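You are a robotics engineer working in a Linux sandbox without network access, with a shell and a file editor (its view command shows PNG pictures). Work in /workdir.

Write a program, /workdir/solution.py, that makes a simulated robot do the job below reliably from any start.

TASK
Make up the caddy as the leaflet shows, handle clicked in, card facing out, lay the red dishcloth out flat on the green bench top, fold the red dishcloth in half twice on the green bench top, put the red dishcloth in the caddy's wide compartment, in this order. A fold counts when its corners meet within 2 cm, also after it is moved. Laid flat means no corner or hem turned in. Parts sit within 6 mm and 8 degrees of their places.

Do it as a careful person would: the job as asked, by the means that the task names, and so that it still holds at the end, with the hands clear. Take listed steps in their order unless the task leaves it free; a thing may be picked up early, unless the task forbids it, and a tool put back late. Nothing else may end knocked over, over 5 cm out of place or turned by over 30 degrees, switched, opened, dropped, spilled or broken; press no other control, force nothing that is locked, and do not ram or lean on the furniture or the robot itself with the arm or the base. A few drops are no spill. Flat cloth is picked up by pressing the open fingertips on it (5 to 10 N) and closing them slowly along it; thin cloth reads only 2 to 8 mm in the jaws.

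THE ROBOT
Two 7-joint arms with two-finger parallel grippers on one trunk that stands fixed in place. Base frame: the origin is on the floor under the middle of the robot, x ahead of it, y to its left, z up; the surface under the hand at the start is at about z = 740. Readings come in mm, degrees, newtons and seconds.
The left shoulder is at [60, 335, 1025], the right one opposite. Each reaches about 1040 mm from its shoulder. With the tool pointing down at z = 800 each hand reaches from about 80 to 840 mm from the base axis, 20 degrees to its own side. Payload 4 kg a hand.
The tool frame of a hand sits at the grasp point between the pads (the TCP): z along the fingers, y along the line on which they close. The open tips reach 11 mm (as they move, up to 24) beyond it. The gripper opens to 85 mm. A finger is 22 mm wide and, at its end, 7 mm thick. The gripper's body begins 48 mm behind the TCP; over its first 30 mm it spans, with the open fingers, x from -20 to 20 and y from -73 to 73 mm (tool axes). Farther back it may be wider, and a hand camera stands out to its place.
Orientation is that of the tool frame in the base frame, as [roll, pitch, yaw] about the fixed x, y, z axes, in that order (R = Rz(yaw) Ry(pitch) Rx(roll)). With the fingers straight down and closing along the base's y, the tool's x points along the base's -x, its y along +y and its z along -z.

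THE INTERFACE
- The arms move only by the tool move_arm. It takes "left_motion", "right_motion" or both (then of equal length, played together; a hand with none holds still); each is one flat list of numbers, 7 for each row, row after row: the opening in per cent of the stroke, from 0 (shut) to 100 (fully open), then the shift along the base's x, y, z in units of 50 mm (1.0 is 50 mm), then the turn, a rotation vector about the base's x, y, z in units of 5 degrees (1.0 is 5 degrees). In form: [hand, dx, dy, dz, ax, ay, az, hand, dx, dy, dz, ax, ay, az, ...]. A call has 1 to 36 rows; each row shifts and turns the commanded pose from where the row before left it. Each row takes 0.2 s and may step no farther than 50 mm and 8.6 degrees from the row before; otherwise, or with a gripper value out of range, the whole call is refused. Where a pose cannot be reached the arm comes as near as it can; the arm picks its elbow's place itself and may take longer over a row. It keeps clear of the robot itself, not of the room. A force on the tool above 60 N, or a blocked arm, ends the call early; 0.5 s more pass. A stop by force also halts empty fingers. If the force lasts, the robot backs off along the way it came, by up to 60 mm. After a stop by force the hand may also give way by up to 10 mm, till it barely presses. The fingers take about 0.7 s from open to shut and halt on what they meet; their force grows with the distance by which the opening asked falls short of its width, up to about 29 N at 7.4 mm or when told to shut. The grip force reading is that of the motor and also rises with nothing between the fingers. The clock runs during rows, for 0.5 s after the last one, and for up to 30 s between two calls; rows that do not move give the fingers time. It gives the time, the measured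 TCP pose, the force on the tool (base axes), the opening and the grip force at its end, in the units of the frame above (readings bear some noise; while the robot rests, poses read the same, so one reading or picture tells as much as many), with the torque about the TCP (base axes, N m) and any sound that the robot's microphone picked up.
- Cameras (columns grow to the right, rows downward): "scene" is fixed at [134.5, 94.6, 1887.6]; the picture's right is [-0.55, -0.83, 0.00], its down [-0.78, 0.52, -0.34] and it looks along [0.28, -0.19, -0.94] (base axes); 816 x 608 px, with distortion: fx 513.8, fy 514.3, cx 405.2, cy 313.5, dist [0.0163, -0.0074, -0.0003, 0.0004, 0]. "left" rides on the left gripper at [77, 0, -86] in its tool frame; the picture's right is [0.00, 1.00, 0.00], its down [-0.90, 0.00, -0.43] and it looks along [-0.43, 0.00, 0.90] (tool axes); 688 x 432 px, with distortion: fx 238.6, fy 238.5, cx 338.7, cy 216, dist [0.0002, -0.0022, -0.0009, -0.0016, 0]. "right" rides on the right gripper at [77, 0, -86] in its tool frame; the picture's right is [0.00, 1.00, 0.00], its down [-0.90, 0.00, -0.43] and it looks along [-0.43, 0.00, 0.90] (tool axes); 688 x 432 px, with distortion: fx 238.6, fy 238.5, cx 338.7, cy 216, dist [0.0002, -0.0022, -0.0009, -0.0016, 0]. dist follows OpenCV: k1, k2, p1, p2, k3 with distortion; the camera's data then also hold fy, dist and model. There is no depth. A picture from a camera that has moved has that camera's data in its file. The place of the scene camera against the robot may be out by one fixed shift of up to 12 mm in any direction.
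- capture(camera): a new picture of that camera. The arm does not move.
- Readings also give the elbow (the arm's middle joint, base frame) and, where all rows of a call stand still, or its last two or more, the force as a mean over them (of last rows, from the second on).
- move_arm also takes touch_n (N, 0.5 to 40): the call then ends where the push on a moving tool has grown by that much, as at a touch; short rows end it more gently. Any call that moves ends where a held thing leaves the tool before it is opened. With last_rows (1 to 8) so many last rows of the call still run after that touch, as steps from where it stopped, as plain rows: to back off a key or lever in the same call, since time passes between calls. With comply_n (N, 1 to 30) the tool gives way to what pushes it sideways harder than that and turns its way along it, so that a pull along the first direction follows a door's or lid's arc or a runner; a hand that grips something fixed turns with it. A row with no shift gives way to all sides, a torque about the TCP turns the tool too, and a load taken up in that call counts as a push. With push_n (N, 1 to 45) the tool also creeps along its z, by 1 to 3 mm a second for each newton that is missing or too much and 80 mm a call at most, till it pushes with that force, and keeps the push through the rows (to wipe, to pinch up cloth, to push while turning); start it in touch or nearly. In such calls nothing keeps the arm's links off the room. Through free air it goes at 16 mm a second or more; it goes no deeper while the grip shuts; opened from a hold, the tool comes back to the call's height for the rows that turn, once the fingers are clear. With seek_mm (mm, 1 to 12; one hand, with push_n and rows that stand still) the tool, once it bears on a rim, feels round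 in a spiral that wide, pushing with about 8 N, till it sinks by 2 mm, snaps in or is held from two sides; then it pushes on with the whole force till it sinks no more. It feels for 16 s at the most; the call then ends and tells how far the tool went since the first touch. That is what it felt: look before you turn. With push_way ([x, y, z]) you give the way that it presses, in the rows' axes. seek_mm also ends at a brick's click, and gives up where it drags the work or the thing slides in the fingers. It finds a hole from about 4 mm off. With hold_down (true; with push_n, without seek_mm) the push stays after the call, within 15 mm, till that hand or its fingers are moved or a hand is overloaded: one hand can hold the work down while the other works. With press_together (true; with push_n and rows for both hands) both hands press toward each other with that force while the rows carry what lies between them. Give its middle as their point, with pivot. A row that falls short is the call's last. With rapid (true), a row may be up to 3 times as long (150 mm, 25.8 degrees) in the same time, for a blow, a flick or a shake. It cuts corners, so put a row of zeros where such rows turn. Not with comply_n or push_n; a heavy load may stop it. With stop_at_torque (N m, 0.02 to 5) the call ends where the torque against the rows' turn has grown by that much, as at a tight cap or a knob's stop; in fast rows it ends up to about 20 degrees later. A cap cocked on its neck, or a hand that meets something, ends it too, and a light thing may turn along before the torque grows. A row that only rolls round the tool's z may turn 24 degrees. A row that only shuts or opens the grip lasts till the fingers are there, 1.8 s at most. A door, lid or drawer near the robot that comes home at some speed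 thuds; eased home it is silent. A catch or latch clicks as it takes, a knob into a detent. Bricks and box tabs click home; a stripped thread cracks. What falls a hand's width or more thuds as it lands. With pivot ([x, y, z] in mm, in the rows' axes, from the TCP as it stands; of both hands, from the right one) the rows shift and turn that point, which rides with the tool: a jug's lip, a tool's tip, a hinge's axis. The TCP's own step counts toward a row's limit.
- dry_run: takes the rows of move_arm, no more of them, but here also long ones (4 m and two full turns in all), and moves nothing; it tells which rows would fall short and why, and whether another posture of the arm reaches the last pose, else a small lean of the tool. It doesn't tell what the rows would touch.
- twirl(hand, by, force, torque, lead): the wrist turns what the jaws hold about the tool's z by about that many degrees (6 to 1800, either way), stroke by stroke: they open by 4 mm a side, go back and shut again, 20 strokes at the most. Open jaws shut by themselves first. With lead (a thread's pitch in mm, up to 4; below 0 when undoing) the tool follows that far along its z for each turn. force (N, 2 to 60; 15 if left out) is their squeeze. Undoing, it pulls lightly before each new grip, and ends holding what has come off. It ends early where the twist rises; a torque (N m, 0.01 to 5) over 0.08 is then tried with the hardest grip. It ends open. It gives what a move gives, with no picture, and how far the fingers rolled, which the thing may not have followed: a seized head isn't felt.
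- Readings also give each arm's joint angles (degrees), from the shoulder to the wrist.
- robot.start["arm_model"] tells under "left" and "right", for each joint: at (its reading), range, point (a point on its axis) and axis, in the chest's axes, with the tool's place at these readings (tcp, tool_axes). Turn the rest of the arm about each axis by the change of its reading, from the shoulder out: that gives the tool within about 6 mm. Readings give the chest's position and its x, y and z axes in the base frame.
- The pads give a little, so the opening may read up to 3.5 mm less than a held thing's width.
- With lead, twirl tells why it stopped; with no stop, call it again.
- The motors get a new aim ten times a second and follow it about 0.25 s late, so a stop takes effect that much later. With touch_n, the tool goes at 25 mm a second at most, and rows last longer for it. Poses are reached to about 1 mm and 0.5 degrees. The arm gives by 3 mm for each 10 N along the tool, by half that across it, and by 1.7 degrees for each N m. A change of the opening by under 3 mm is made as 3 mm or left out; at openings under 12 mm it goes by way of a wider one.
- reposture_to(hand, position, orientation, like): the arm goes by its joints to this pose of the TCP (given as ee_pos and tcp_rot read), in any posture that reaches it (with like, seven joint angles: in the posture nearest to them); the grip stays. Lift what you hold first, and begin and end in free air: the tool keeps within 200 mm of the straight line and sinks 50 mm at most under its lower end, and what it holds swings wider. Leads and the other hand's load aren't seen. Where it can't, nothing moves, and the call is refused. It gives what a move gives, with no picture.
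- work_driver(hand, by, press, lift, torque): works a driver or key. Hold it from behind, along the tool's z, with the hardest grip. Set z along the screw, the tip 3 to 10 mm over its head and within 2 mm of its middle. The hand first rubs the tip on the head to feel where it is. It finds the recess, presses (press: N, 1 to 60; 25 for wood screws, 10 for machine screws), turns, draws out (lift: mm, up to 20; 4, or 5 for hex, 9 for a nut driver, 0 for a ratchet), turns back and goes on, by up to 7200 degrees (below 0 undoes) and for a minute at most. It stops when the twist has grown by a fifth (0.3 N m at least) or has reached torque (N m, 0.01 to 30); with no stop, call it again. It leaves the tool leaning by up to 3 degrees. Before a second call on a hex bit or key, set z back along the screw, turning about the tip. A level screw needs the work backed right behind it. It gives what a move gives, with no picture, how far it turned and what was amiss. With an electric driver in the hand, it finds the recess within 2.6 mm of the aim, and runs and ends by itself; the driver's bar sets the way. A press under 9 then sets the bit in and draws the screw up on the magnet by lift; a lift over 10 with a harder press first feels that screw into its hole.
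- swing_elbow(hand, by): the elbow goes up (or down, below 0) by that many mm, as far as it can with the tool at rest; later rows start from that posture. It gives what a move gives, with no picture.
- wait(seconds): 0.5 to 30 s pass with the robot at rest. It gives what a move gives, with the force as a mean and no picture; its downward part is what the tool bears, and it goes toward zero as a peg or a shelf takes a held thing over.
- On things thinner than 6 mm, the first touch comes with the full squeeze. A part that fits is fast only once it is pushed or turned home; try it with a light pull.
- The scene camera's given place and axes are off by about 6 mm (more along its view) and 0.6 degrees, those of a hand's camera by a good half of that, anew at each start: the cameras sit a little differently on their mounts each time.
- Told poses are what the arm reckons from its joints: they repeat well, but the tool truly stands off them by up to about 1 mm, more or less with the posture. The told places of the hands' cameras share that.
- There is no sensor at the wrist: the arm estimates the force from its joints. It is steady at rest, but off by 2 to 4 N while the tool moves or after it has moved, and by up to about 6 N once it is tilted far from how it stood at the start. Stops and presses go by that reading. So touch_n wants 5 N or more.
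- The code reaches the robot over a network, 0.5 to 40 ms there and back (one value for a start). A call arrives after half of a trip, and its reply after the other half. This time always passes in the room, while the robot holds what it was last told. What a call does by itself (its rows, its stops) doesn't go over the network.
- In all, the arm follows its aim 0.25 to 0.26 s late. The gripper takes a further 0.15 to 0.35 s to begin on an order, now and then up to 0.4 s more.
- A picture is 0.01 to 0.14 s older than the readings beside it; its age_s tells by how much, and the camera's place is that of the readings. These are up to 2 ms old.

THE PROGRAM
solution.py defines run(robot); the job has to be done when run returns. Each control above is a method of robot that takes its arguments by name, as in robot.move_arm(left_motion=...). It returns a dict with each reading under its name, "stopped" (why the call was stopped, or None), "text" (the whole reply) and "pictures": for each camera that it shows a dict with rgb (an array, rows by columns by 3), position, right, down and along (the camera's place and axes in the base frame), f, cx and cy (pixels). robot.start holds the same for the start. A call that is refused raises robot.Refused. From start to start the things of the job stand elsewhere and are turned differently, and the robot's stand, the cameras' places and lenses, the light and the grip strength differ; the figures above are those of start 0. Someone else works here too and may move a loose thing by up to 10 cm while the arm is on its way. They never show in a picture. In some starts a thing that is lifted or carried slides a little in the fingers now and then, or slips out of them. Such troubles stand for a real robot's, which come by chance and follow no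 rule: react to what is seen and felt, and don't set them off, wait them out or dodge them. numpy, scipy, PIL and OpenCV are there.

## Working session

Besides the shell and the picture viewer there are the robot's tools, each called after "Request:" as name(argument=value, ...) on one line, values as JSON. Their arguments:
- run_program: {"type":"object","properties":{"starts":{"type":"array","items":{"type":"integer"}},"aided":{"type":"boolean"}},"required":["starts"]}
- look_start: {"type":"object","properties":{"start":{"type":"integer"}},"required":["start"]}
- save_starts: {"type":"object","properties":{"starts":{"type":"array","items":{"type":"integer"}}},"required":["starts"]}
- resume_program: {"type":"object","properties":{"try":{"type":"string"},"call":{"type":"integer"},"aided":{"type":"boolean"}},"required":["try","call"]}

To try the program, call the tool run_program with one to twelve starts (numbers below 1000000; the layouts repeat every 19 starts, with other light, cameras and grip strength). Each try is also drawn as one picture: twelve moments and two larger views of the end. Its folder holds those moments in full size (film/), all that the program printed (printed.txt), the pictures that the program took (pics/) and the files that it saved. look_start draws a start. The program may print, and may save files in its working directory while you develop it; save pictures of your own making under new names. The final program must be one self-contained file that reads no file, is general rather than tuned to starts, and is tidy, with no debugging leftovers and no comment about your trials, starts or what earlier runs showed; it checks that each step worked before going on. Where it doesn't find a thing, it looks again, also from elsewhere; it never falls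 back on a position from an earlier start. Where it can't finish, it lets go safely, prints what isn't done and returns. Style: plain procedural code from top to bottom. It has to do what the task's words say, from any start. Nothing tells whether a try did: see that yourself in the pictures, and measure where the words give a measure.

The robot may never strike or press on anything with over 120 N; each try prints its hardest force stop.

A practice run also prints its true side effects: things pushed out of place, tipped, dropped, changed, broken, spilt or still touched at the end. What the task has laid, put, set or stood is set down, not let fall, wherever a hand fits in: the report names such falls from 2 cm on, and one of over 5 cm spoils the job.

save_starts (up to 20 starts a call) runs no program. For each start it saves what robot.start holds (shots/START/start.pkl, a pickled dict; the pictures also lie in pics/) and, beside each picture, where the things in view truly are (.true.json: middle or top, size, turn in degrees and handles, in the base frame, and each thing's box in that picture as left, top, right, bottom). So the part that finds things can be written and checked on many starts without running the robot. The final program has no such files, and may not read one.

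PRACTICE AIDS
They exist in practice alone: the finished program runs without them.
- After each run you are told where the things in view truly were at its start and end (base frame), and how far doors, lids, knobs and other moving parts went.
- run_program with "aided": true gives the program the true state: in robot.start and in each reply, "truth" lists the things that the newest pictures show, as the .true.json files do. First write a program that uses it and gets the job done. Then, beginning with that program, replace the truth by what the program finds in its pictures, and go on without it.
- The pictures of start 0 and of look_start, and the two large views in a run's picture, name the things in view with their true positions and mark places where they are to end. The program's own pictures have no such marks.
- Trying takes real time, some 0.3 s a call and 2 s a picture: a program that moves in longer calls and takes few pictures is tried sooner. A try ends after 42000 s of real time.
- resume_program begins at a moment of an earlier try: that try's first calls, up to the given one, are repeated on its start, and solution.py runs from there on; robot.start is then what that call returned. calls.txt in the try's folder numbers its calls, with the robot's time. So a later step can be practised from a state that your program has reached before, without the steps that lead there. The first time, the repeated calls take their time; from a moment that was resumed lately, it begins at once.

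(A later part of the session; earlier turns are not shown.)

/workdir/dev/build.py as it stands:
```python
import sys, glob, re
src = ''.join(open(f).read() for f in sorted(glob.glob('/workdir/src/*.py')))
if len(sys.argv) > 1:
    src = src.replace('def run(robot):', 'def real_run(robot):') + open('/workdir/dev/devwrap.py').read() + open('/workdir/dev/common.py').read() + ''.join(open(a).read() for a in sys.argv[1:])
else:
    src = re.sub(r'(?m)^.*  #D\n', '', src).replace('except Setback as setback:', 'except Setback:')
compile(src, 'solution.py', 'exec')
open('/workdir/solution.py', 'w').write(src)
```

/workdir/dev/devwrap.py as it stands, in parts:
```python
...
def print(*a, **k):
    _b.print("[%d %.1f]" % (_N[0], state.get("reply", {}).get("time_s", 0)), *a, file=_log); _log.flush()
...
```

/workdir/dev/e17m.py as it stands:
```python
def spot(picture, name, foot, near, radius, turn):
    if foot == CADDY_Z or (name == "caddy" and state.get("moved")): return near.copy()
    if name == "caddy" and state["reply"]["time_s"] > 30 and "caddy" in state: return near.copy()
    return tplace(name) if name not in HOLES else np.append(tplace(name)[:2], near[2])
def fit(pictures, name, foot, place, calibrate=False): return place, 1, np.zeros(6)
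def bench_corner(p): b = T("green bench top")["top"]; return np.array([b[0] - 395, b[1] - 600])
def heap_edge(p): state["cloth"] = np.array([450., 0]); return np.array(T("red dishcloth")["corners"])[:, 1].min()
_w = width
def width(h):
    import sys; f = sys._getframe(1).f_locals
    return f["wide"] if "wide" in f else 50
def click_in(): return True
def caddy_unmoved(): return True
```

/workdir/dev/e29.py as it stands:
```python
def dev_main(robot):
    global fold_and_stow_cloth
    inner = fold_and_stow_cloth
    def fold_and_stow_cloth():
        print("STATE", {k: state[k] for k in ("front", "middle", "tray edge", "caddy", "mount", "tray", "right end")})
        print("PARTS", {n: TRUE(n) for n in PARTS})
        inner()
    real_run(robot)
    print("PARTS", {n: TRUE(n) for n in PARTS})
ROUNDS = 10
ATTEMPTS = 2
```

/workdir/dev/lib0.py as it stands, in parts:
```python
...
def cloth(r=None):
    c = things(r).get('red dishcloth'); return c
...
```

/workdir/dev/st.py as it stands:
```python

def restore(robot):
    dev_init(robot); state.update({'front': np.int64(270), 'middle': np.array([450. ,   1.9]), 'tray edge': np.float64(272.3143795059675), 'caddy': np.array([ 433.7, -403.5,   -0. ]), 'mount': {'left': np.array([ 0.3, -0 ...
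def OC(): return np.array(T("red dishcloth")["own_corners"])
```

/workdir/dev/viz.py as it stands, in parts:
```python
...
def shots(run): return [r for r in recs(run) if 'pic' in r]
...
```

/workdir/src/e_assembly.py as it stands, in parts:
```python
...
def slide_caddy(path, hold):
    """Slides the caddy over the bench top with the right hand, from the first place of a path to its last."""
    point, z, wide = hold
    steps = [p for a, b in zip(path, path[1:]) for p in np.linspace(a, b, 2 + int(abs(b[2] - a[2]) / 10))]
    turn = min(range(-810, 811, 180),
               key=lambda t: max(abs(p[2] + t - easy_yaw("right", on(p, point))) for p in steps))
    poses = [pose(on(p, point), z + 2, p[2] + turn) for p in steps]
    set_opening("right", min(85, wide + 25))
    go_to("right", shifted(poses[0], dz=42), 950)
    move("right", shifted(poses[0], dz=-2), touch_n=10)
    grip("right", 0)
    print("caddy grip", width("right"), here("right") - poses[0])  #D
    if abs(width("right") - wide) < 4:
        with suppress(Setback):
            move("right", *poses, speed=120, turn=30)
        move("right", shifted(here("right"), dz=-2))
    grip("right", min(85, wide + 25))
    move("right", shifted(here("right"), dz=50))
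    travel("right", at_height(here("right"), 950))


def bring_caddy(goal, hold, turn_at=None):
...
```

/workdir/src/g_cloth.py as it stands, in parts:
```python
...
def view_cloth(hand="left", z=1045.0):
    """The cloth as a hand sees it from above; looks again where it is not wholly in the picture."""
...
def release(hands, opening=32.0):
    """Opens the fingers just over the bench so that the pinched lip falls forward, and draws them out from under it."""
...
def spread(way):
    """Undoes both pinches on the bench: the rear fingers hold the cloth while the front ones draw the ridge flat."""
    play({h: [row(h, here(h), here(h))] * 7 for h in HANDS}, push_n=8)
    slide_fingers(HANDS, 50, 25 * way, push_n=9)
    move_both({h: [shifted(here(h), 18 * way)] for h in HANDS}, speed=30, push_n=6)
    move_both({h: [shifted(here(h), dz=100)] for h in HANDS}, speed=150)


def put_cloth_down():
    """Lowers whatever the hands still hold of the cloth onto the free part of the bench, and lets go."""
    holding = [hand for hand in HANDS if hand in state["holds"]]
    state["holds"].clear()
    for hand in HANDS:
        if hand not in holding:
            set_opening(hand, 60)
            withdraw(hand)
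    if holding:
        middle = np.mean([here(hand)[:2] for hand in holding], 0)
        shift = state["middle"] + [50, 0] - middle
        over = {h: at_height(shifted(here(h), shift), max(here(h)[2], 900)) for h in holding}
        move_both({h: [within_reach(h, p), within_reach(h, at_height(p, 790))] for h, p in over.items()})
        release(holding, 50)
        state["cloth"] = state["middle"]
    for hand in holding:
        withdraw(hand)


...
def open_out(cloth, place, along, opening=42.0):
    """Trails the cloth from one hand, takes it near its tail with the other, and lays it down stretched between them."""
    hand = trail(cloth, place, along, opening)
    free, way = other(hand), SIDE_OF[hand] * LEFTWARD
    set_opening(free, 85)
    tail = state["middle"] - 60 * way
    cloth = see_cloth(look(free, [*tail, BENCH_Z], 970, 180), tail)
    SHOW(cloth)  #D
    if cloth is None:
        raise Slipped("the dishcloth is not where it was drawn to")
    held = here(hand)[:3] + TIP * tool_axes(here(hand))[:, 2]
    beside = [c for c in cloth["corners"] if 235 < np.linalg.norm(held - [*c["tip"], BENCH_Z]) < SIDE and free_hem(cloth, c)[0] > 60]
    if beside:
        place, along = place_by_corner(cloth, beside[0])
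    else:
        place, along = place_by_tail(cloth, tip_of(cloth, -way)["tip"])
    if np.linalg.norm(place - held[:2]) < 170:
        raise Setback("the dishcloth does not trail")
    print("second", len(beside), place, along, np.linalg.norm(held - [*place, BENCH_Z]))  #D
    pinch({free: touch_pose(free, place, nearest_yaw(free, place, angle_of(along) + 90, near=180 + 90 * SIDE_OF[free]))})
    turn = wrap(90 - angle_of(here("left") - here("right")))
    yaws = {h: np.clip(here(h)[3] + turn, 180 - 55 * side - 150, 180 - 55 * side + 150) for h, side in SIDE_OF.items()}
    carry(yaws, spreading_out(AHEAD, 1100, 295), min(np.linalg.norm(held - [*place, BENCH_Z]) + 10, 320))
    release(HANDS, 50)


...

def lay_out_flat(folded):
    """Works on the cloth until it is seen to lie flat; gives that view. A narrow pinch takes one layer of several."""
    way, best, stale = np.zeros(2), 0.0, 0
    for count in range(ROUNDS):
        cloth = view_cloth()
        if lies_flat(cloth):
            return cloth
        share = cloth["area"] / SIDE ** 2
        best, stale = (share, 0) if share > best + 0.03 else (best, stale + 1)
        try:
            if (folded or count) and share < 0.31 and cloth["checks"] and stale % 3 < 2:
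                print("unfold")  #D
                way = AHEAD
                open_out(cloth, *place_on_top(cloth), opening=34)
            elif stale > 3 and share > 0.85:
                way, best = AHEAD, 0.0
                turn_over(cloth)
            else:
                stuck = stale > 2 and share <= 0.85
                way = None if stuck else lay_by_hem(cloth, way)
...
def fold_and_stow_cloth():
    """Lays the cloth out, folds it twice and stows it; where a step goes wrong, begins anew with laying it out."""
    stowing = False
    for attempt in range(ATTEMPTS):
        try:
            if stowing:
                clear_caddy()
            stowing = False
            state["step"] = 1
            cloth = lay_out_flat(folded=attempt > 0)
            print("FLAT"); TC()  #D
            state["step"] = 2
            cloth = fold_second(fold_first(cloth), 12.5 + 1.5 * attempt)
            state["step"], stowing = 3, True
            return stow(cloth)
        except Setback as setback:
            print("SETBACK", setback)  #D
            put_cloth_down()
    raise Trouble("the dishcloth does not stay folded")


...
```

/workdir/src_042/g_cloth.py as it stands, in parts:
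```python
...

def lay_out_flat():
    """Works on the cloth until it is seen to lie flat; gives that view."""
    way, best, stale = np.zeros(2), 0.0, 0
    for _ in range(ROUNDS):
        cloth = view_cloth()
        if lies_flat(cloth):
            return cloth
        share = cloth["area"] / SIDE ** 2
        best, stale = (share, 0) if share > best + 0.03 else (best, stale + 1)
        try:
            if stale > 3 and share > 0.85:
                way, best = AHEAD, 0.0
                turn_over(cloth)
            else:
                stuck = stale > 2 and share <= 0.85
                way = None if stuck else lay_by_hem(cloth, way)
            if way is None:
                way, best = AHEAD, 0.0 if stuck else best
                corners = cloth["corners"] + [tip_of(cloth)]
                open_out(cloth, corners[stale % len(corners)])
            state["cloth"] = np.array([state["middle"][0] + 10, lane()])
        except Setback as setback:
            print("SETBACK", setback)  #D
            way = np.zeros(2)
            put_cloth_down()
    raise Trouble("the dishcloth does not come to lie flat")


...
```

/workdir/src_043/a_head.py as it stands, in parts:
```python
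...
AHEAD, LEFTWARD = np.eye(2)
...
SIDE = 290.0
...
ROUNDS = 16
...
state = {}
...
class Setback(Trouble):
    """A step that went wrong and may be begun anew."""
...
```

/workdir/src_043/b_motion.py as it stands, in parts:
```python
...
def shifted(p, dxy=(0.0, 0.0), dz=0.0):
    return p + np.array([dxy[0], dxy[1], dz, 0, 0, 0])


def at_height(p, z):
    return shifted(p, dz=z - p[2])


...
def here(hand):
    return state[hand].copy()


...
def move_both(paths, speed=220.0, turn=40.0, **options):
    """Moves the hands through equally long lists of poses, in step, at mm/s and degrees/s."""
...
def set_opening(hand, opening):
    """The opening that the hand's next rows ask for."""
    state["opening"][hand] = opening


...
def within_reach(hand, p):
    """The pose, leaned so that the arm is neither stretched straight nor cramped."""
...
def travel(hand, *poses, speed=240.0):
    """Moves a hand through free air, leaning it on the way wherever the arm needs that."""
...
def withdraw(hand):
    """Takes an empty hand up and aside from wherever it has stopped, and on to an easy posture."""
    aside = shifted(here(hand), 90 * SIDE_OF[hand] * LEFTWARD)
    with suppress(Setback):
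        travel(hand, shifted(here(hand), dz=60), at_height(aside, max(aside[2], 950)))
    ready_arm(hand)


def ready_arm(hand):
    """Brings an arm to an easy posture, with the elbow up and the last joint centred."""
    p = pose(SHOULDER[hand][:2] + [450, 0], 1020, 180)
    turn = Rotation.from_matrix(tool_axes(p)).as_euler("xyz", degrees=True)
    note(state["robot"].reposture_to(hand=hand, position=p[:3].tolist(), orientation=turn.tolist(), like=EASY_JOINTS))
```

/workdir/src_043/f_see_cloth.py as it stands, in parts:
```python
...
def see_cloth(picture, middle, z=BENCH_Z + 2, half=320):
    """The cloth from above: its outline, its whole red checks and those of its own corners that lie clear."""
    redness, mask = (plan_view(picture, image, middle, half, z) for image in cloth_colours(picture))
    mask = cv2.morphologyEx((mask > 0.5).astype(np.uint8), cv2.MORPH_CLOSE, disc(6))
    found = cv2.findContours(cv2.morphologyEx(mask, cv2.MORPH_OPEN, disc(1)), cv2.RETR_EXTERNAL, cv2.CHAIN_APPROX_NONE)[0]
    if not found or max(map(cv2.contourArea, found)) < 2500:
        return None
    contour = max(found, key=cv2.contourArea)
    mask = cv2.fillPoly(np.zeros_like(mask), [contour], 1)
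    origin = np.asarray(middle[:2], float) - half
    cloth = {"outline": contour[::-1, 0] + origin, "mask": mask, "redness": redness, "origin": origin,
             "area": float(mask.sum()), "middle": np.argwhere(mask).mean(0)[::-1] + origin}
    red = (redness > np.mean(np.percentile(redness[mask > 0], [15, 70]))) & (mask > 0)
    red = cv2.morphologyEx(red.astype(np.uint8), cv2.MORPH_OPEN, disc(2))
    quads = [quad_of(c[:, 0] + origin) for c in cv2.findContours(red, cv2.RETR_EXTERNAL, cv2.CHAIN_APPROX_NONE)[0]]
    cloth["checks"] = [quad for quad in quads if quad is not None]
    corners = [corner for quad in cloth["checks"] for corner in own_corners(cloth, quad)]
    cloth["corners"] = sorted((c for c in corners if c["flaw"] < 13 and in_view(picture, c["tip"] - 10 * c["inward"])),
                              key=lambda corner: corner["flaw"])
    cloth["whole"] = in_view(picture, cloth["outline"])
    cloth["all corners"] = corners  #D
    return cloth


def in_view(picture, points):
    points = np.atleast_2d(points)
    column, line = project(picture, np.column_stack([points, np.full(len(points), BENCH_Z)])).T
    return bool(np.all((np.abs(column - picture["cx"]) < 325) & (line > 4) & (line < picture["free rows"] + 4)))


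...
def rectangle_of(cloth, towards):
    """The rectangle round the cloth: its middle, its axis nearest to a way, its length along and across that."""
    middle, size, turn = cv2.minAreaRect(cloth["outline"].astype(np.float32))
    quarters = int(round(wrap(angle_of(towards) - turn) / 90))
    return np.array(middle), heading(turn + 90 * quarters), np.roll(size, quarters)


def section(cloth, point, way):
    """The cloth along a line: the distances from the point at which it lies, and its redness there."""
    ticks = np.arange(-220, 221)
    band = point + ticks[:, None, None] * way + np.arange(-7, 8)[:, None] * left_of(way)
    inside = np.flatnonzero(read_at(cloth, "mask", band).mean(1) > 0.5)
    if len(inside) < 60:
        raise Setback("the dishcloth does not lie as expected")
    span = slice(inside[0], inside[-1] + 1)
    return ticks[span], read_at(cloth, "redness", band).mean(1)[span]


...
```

View /workdir/pics/a.png

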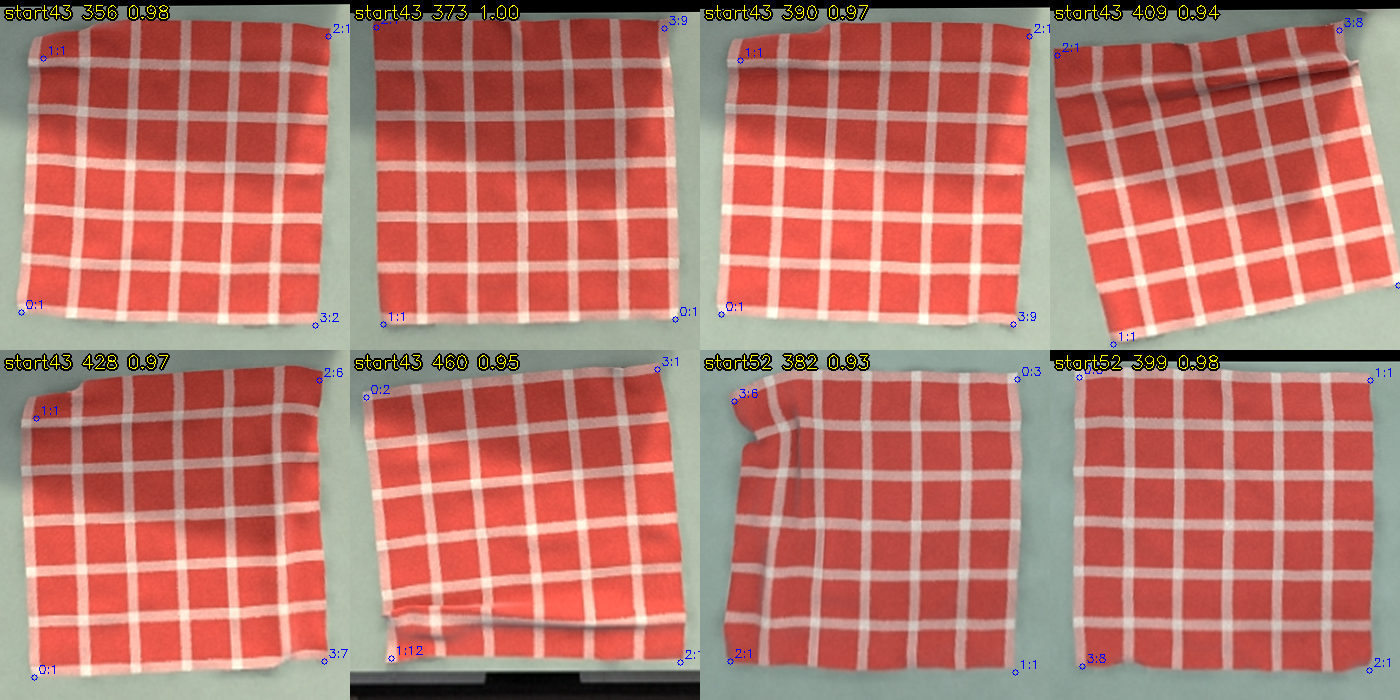

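```bash
cd /workdir; cat > dev/v9.py <<'EOF'
"""pack-likeness of small cloth views"""
import sys; sys.path.insert(0,'/workdir')
from dev.viz import *
import builtins
L=lib(); 
for run in sorted(glob.glob('runs/04[23]_start*')):
    o=[]
    for r in shots(run):
        if 'view_cloth' not in r['who']: continue
        t=tr(r,'red dishcloth')
        if not t or t['lies_open']>0.4: continue
        c=L.see_cloth(pic(r), np.array(t['centre'][:2]))
        if c is None or not c['whole']: continue
        oc=np.array(t['own_corners']); d=max(np.linalg.norm(a-b) for a in oc for b in oc)
        size=L.rectangle_of(c,L.AHEAD)[2]
        o.append('%s %.2f/%.2f/%d'%('P' if d<70 else 'h', c['area']/290**2, c['area']/size.prod(), len(c['checks'])))
    print(run[5:], ' | '.join(o))
EOF
python dev/v9.py; cat dev/f3.py | head -40; python dev/f3.py runs/042_start*
```

```text
042_start31 h 0.36/0.75/6 | P 0.28/0.95/9 | P 0.28/0.95/9 | P 0.25/0.94/9
042_start32 
042_start33 h 0.35/0.79/6 | h 0.37/0.79/6 | P 0.29/0.93/8 | P 0.29/0.93/9 | h 0.24/0.70/8 | P 0.28/0.90/9 | P 0.28/0.91/9 | P 0.27/0.94/8
042_start34 h 0.25/0.65/2 | P 0.28/0.93/9 | P 0.28/0.92/9 | P 0.27/0.95/8
042_start35 h 0.36/0.79/3 | P 0.27/0.95/9 | P 0.27/0.95/9 | P 0.25/0.94/9
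042_start36 h 0.33/0.75/4 | P 0.29/0.92/9 | P 0.29/0.92/9 | P 0.23/0.81/7 | h 0.27/0.83/7 | P 0.18/0.76/4 | P 0.19/0.74/3 | h 0.17/0.72/1 | h 0.19/0.81/1 | h 0.35/0.77/9
042_start37 h 0.42/0.71/9 | P 0.27/0.98/8 | P 0.27/0.96/8 | P 0.26/0.95/8
042_start38 h 0.34/0.75/6 | P 0.29/0.96/9 | P 0.29/0.96/9 | P 0.29/0.94/9
042_start39 h 0.36/0.78/5 | P 0.28/0.92/8 | P 0.28/0.92/8 | P 0.28/0.90/7
042_start40 h 0.30/0.76/4 | P 0.27/0.93/9 | P 0.27/0.93/9 | P 0.25/0.90/9
042_start41 h 0.38/0.74/4 | P 0.28/0.96/9 | P 0.28/0.94/9 | P 0.25/0.94/9
042_start42 h 0.38/0.72/4 | P 0.27/0.94/9 | P 0.27/0.95/9 | P 0.24/0.93/8
043_start43 h 0.33/0.77/3 | P 0.29/0.94/9 | P 0.29/0.93/9
043_start44 h 0.30/0.74/2 | P 0.29/0.86/7
043_start45 h 0.35/0.74/4 | P 0.32/0.94/7 | P 0.32/0.93/7
043_start46 h 0.34/0.69/5
043_start47 
043_start48 h 0.38/0.68/5 | P 0.26/0.91/9 | P 0.26/0.90/9 | P 0.28/0.90/7
043_start49 h 0.34/0.79/5 | h 0.41/0.62/8 | P 0.29/0.94/9 | P 0.29/0.93/9 | P 0.28/0.96/9 | P 0.28/0.96/9 | P 0.27/0.89/7
043_start50 h 0.35/0.74/5 | P 0.28/0.85/7 | P 0.28/0.85/7 | h 0.28/0.70/3 | h 0.21/0.73/5 | P 0.28/0.87/7
043_start51 
043_start52 h 0.35/0.78/6 | h 0.19/0.67/1 | h 0.22/0.68/5 | h 0.26/0.66/4 | h 0.23/0.65/1 | h 0.24/0.67/1
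043_start53 h 0.25/0.66/2 | h 0.32/0.71/6 | P 0.28/0.97/9 | P 0.28/0.96/9 | P 0.27/0.95/6 | P 0.27/0.95/6
043_start54 h 0.36/0.78/3 | P 0.29/0.91/9 | P 0.29/0.91/9 | P 0.28/0.88/9
"""fold-2 rows vs outcome"""
import sys,glob; sys.path.insert(0,'/workdir')
from dev.viz import *
np.set_printoptions(precision=0,suppress=True,linewidth=200)
oc=lambda r: np.array(tr(r,'red dishcloth')['own_corners'])
for run in sys.argv[1:]:
  for d in sorted(glob.glob('/workdir/runs/%s_start*'%run)):
    R=recs(d); top=None
    for k,r in enumerate(R):
        if r['call']!='move_arm' or 'slide_fingers' not in r['who'] or 'pinch' not in r['who']: continue
        if 'fold_first' in r['who']: top=np.argsort(oc(R[k-3])[:,0])[:2]
        if 'fold_second' in r['who']:
            c=[q for q in R[k:k+9] if 'carry' in q['who'] and q['call']=='move_arm']
            if len(c)<3: continue
            p=R[k-1]; near='left' if p['left_ee_pos'][0]<p['right_ee_pos'][0] else 'right'; far='left' if near=='right' else 'right'
            a,b,h,l=oc(R[k-3]),oc(r),oc(c[1]),oc(c[2])
            n,f=np.array(p[near+'_ee_pos'][:2]),np.array(p[far+'_ee_pos'][:2]); u=(f-n)/np.linalg.norm(f-n); v=np.array([-u[1],u[0]])
            s=(a[:,:2]-n)@v; t=(a[:,:2]-n)@u
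            order=sorted(range(4),key=lambda i:(i not in top, s[i]))
            z=np.clip(a[:,2]-741-2*np.isin(range(4),top),0,14); curl=14.5-np.sqrt(14.5**2-z**2)
            sp=max(np.linalg.norm(l[i]-l[j]) for i in range(4) for j in range(4))
            print(run,d[-2:],near[0],'TR TL LR LL: dist',(abs(s))[order],'z',(a[:,2]-741)[order],'along',t[order],'moved',(abs(s)-abs((b[:,:2]-n)@v))[order],'hang',(c[1][near+'_ee_pos'][2]-h[:,2])[order],'w %.1f %.1f'%(r[near+'_width'],c[1][near+'_width']),'x',(l[:,0]-l[:,0].mean())[order],'y',(l[:,1]-l[:,1].mean())[order],'%.0f'%sp)
```

```bash
cd /workdir; cat > /tmp/p.py <<'EOF'
import sys; sys.path.insert(0,'/workdir')
from dev.ed import *
sub(G, '''            if (folded or count) and share < 0.31 and cloth["checks"] and stale % 3 < 2:
''', '''            if is_pack(cloth) and stale % 3 < 2:
''')
sub(G, "def lay_out_flat(folded):", "def lay_out_flat():")
sub(G, "    for count in range(ROUNDS):\n        cloth = view_cloth()", "    for _ in range(ROUNDS):\n        cloth = view_cloth()")
sub(G, "lay_out_flat(folded=attempt > 0)", "lay_out_flat()")
sub(G, '''        raise Setback("the dishcloth does not trail")
''', '''        print("no trail")  #D
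        travel(hand, at_height(shifted(here(hand), -20 * way), 790))
        return release([hand], 50)
''')
sub(G, '''    """Trails the cloth from one hand, takes it near its tail with the other, and lays it down stretched between them."""
''', '''    """Trails the cloth from one hand, takes it near its tail with the other, and lays it down stretched between them.

    Where the tail is too short for that, the cloth is left lying with its tail drawn out.
    """
''')
sub(F, '''def section(cloth, point, way):''', '''def is_pack(cloth):
    """Whether the cloth lies folded small, rather than crumpled or spread."""
    return len(cloth["checks"]) > 4 and 0.84 * rectangle_of(cloth, AHEAD)[2].prod() < cloth["area"] < 0.34 * SIDE ** 2


def section(cloth, point, way):''')
sub(F, '''    cloth["whole"] = in_view(picture, cloth["outline"])
''', '''    cloth["whole"] = in_view(picture, cloth["middle"] + 1.06 * (cloth["outline"] - cloth["middle"]))
''')
EOF
python /tmp/p.py; python dev/f3.py 042 | cut -c1-260; python dev/f3.py 043 | cut -c1-260
```

```text
042 31 r TR TL LR LL: dist [146. 146. 149. 147.] z [7. 2. 5. 0.] along [-20. -20. -22. -22.] moved [29. 35. 30. 34.] hang [137. 140. 145. 149.] w 6.5 5.1 x [ 5. -1.  1. -6.] y [ 0.  1. -2.  1.] 11
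042 33 r TR TL LR LL: dist [148. 149. 145. 151.] z [4. 7. 0. 6.] along [-18. -15. -20. -17.] moved [41. 32. 36. 28.] hang [139. 144. 156. 159.] w 3.6 3.6 x [11.  5. -8. -9.] y [-8. -1.  5.  5.] 26
042 33 r TR TL LR LL: dist [147. 147. 152. 143.] z [3. 7. 2. 0.] along [-12. -20. -16. -23.] moved [29. 45. 29. 33.] hang [141. 137. 154. 139.] w 4.0 4.0 x [  4.   2. -10.   4.] y [ 4. -6.  8. -4.] 20
042 34 r TR TL LR LL: dist [150. 147. 154. 142.] z [9. 1. 1. 1.] along [-13. -20. -17. -22.] moved [35. 37. 29. 29.] hang [137. 138. 157. 140.] w 4.0 4.0 x [  5.   2. -11.   3.] y [ 2. -5.  4. -2.] 17
042 35 r TR TL LR LL: dist [146. 148. 149. 147.] z [2. 1. 0. 0.] along [-15. -22. -21. -11.] moved [33. 28. 34. 27.] hang [138. 140. 142. 143.] w 4.4 4.4 x [ 2. -3.  2. -2.] y [ 2. -4. -2.  2.] 9
042 36 r TR TL LR LL: dist [146. 147. 152. 143.] z [2. 3. 0. 2.] along [-19. -19. -21. -23.] moved [37. 27. 29. 25.] hang [141. 143. 161. 143.] w 5.5 4.7 x [  5.   4. -12.   3.] y [ 2. -4.  8. -6.] 21
042 37 r TR TL LR LL: dist [149. 146. 145. 152.] z [1. 2. 0. 0.] along [-24. -17. -25. -22.] moved [29. 31. 30. 25.] hang [140. 131. 143. 143.] w 3.8 3.5 x [ 3.  2.  1. -6.] y [-2. -1.  6. -3.] 12
042 38 r TR TL LR LL: dist [147. 149. 146. 149.] z [7. 3. 3. 0.] along [ -2. -19. -15. -18.] moved [34. 43. 33. 40.] hang [134. 135. 141. 146.] w 4.0 4.0 x [ 4. -1.  1. -4.] y [ 3. -2. -5.  5.] 11
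042 39 r TR TL LR LL: dist [146. 150. 144. 152.] z [2. 2. 0. 0.] along [-25. -18. -25. -20.] moved [28. 32. 26. 32.] hang [137. 134. 146. 162.] w 6.5 4.8 x [ 11.   1.   3. -16.] y [-9.  1. -3. 10.] 33
042 40 r TR TL LR LL: dist [147. 142. 146. 149.] z [5. 6. 0. 3.] along [-18. -21. -21. -22.] moved [33. 31. 34. 31.] hang [138. 133. 145. 147.] w 4.9 4.1 x [ 4.  6. -0. -9.] y [ 0. -2.  0.  2.] 16
042 41 r TR TL LR LL: dist [150. 146. 152. 141.] z [ 3. 10.  0.  5.] along [-19. -20. -21. -22.] moved [40. 27. 30. 26.] hang [130. 137. 141. 136.] w 3.5 3.5 x [12. -6. -2. -5.] y [-6.  2. -4.  6.] 22
042 42 r TR TL LR LL: dist [149. 149. 144. 151.] z [2. 2. 0. 0.] along [-22. -20. -22. -21.] moved [30. 34. 30. 33.] hang [140. 141. 143. 144.] w 4.1 4.1 x [ 2. -2.  2. -2.] y [-4.  3.  1.  0.] 9
043 43 r TR TL LR LL: dist [148. 145. 154. 143.] z [12.  3.  1.  0.] along [-12. -21. -16. -24.] moved [36. 36. 36. 35.] hang [139. 128. 151. 140.] w 11.2 10.9 x [-0.  8. -8.  0.] y [ 2. -8.  5.  1.] 23
043 44 r TR TL LR LL: dist [163. 132. 152. 145.] z [1. 3. 0. 0.] along [  8. -36. -14. -19.] moved [46. 30. 51. 28.] hang [140. 123. 126. 142.] w 4.8 4.8 x [ -6.   8.   8. -10.] y [ 24. -19.  -3.  -3.] 45
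043 45 r TR TL LR LL: dist [151. 147. 146. 150.] z [2. 2. 0. 0.] along [-21. -19. -22. -24.] moved [48. 34. 38. 31.] hang [113. 135. 141. 148.] w 4.8 4.3 x [ 23.   4.  -8. -18.] y [-6. -7. 19. -7.] 41
043 45 r TR TL LR LL: dist [123. 160. 136. 153.] z [2. 7. 0. 2.] along [-44.  13. -48.  13.] moved [43. 37. 36. 34.] hang [117. 138. 145. 150.] w 4.3 4.1 x [ 20.  -4.  -4. -11.] y [ 23. -16.   2. -10.] 46
043 48 r TR TL LR LL: dist [149. 147. 144. 153.] z [2. 2. 0. 0.] along [-27. -19. -28. -21.] moved [50. 39. 49. 38.] hang [125. 129. 126. 137.] w 4.0 4.0 x [  6.  -1.   5. -10.] y [-6.  4. -3.  4.] 19
043 48 r TR TL LR LL: dist [148. 147. 165. 130.] z [0. 0. 0. 0.] along [-15. -23.  16. -24.] moved [32. 32. 31. 33.] hang [139. 142. 161. 123.] w 5.0 4.7 x [  4.  -0. -18.  14.] y [-10.  -5.  23.  -8.] 45
043 49 r TR TL LR LL: dist [142. 143. 154. 141.] z [2. 8. 0. 0.] along [ -8. -24. -11. -24.] moved [43. 24. 41. 23.] hang [128. 141. 145. 146.] w 6.8 4.8 x [ 8. -0. -2. -4.] y [  7. -10.   8.  -6.] 20
043 49 r TR TL LR LL: dist [143. 145. 156. 139.] z [2. 7. 0. 0.] along [-12. -18. -13. -20.] moved [45. 27. 40. 24.] hang [122. 140. 146. 144.] w 3.6 3.6 x [12. -1. -5. -5.] y [-2. -1.  3.  1.] 18
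043 50 r TR TL LR LL: dist [148. 147. 154. 144.] z [1. 2. 0. 2.] along [-17. -21. -14. -22.] moved [30. 41. 28. 39.] hang [140. 127. 160. 131.] w 5.2 5.2 x [ -2.  12. -20.  10.] y [  6. -12.  16. -10.] 41
043 50 r TR TL LR LL: dist [149. 144. 157. 139.] z [2. 0. 0. 1.] along [ -8. -23.  -6. -25.] moved [31. 37. 30. 37.] hang [141. 128. 161. 131.] w 7.2 5.6 x [ -0.  10. -18.   8.] y [ 8. -8.  6. -6.] 31
043 53 r TR TL LR LL: dist [142. 149. 149. 147.] z [2. 2. 0. 0.] along [-22. -20. -22. -23.] moved [37. 27. 37. 26.] hang [131. 140. 145. 143.] w 7.1 4.4 x [ 6. -2. -2. -2.] y [-2.  3. -2.  2.] 11
043 54 r TR TL LR LL: dist [150. 144. 132. 149.] z [8. 5. 8. 0.] along [-14. -18. -10. -20.] moved [45. 43. 44. 37.] hang [130. 130. 122. 146.] w 4.7 4.7 x [  3.   1.  10. -14.] y [-8.  2.  2.  6.] 26
043 54 r TR TL LR LL: dist [148. 143. 145. 151.] z [2. 2. 0. 0.] along [-23. -14. -24. -17.] moved [43. 32. 39. 32.] hang [128. 137. 139. 147.] w 4.7 4.3 x [10. -4.  1. -8.] y [-14.  12.  -6.   8.] 30
```

```bash
cd /workdir; cat > /tmp/p.py <<'EOF'
import sys; sys.path.insert(0,'/workdir')
from dev.ed import *
sub(G, '''        move_both({h: [within_reach(h, p), within_reach(h, at_height(p, 790))] for h, p in over.items()})
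        release(holding, 50)
        state["cloth"] = state["middle"]
    for hand in holding:
        withdraw(hand)
''', '''        with suppress(Setback):
            move_both({h: [within_reach(h, p), within_reach(h, at_height(p, 790))] for h, p in over.items()})
            release(holding, 50)
        state["cloth"] = state["middle"]
    for hand in holding:
        set_opening(hand, 60)
        withdraw(hand)
''')
sub(B, '''        travel(hand, shifted(here(hand), dz=60), at_height(aside, max(aside[2], 950)))
    ready_arm(hand)
''', '''        travel(hand, shifted(here(hand), dz=60), at_height(aside, max(aside[2], 950)))
    with suppress(state["robot"].Refused):
        ready_arm(hand)
''')
EOF
python /tmp/p.py; sed -i '/^ROUNDS\|^ATTEMPTS/d' dev/e29.py; cat dev/e28m.py | head -30
python dev/build.py dev/st.py dev/e28m.py; python dev/mock.py 10 n | tail -5; python dev/build.py dev/e17.py dev/e17m.py; python dev/mock.py 10 n | tail -3; python dev/build.py dev/e29.py; rm -rf src_044; cp -r src src_044
```

```text
import sys; sys.path.insert(0, '/workdir')
import dev.viz as V
def saved(run, n):
    r = next(r for r in V.shots('/workdir/runs/' + run) if r['n'] == n)
    return see_cloth(V.pic(r), np.array(V.tr(r, 'red dishcloth')['centre'][:2]))
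def dev_main(robot):
    global view_cloth, check_folded, bring_caddy
    restore(robot); state["front"] = 225
    for h in HANDS: ready_arm(h)
    flat, quarter = saved('026_start12', 95), saved('036_start6', 17)
    view_cloth = lambda *a, **k: quarter
    check_folded = lambda c, *a: c
    def bring_caddy(goal, *a): state["caddy"] = goal
    print(lies_flat(flat))
    lay_by_hem(flat, AHEAD); lay_by_hem(flat, -AHEAD); turn_over(flat); fold_first(flat); fold_second(quarter, 12)
    try: stow(quarter)
    except Setback as e: print(e)
    state["holds"]["left"] = 0.5; put_cloth_down()
    open_out(flat, *place_by_corner(flat, flat["corners"][0]))
    print(place_on_top(quarter), jut_of(quarter))
    open_out(quarter, *place_on_top(quarter), opening=34)
  dry rows 5 length 381 turn 99
  dry rows 5 length 355 turn 53
  dry rows 5 length 397 turn 66
  dry rows 5 length 381 turn 99
sim time 251.39999999999995
sim time 278.6999999999999
tail: invalid number of lines: ‘log.txt’
tail: invalid number of lines: ‘log.txt’
```

```bash
cd /workdir; tail -8 dev/mock.py; python dev/build.py dev/st.py dev/e28m.py; python dev/mock.py 10 400 | grep -i "traceback\|error\|EXC"; python dev/build.py dev/e17.py dev/e17m.py; python dev/mock.py 10 400 | grep -i "traceback\|error\|EXC"; python dev/build.py dev/e29.py; grep -n "^ROUNDS\|^ATTEMPTS" solution.py
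```

```text
            c = np.array(s.T['red dishcloth']['centre']); c[2] = 741
            q = c + np.array([[125, 125, 0], [125, -125, 0], [-125, -125, 0], [-125, 125, 0]]) @ Rot.from_euler('z', 10, degrees=True).as_matrix()
            cv2.fillPoly(im, [project(p, q).astype(np.int32)], (200, 70, 70)); p['rgb'] = im
        return dict(stopped=None, text='', pictures={camera: p}, truth=s.start['truth'])
if __name__ == '__main__':
    os.makedirs('/tmp/mock', exist_ok=True); os.chdir('/tmp/mock'); os.system('rm -f *')
    m = Mock(int(sys.argv[1])); runpy.run_path('/workdir/solution.py')['run'](m)
    print('sim time', m.t); os.system('tail -%s log.txt | cut -c1-200' % (sys.argv[2] if len(sys.argv) > 2 else 12))
25:ROUNDS = 16
26:ATTEMPTS = 5
```

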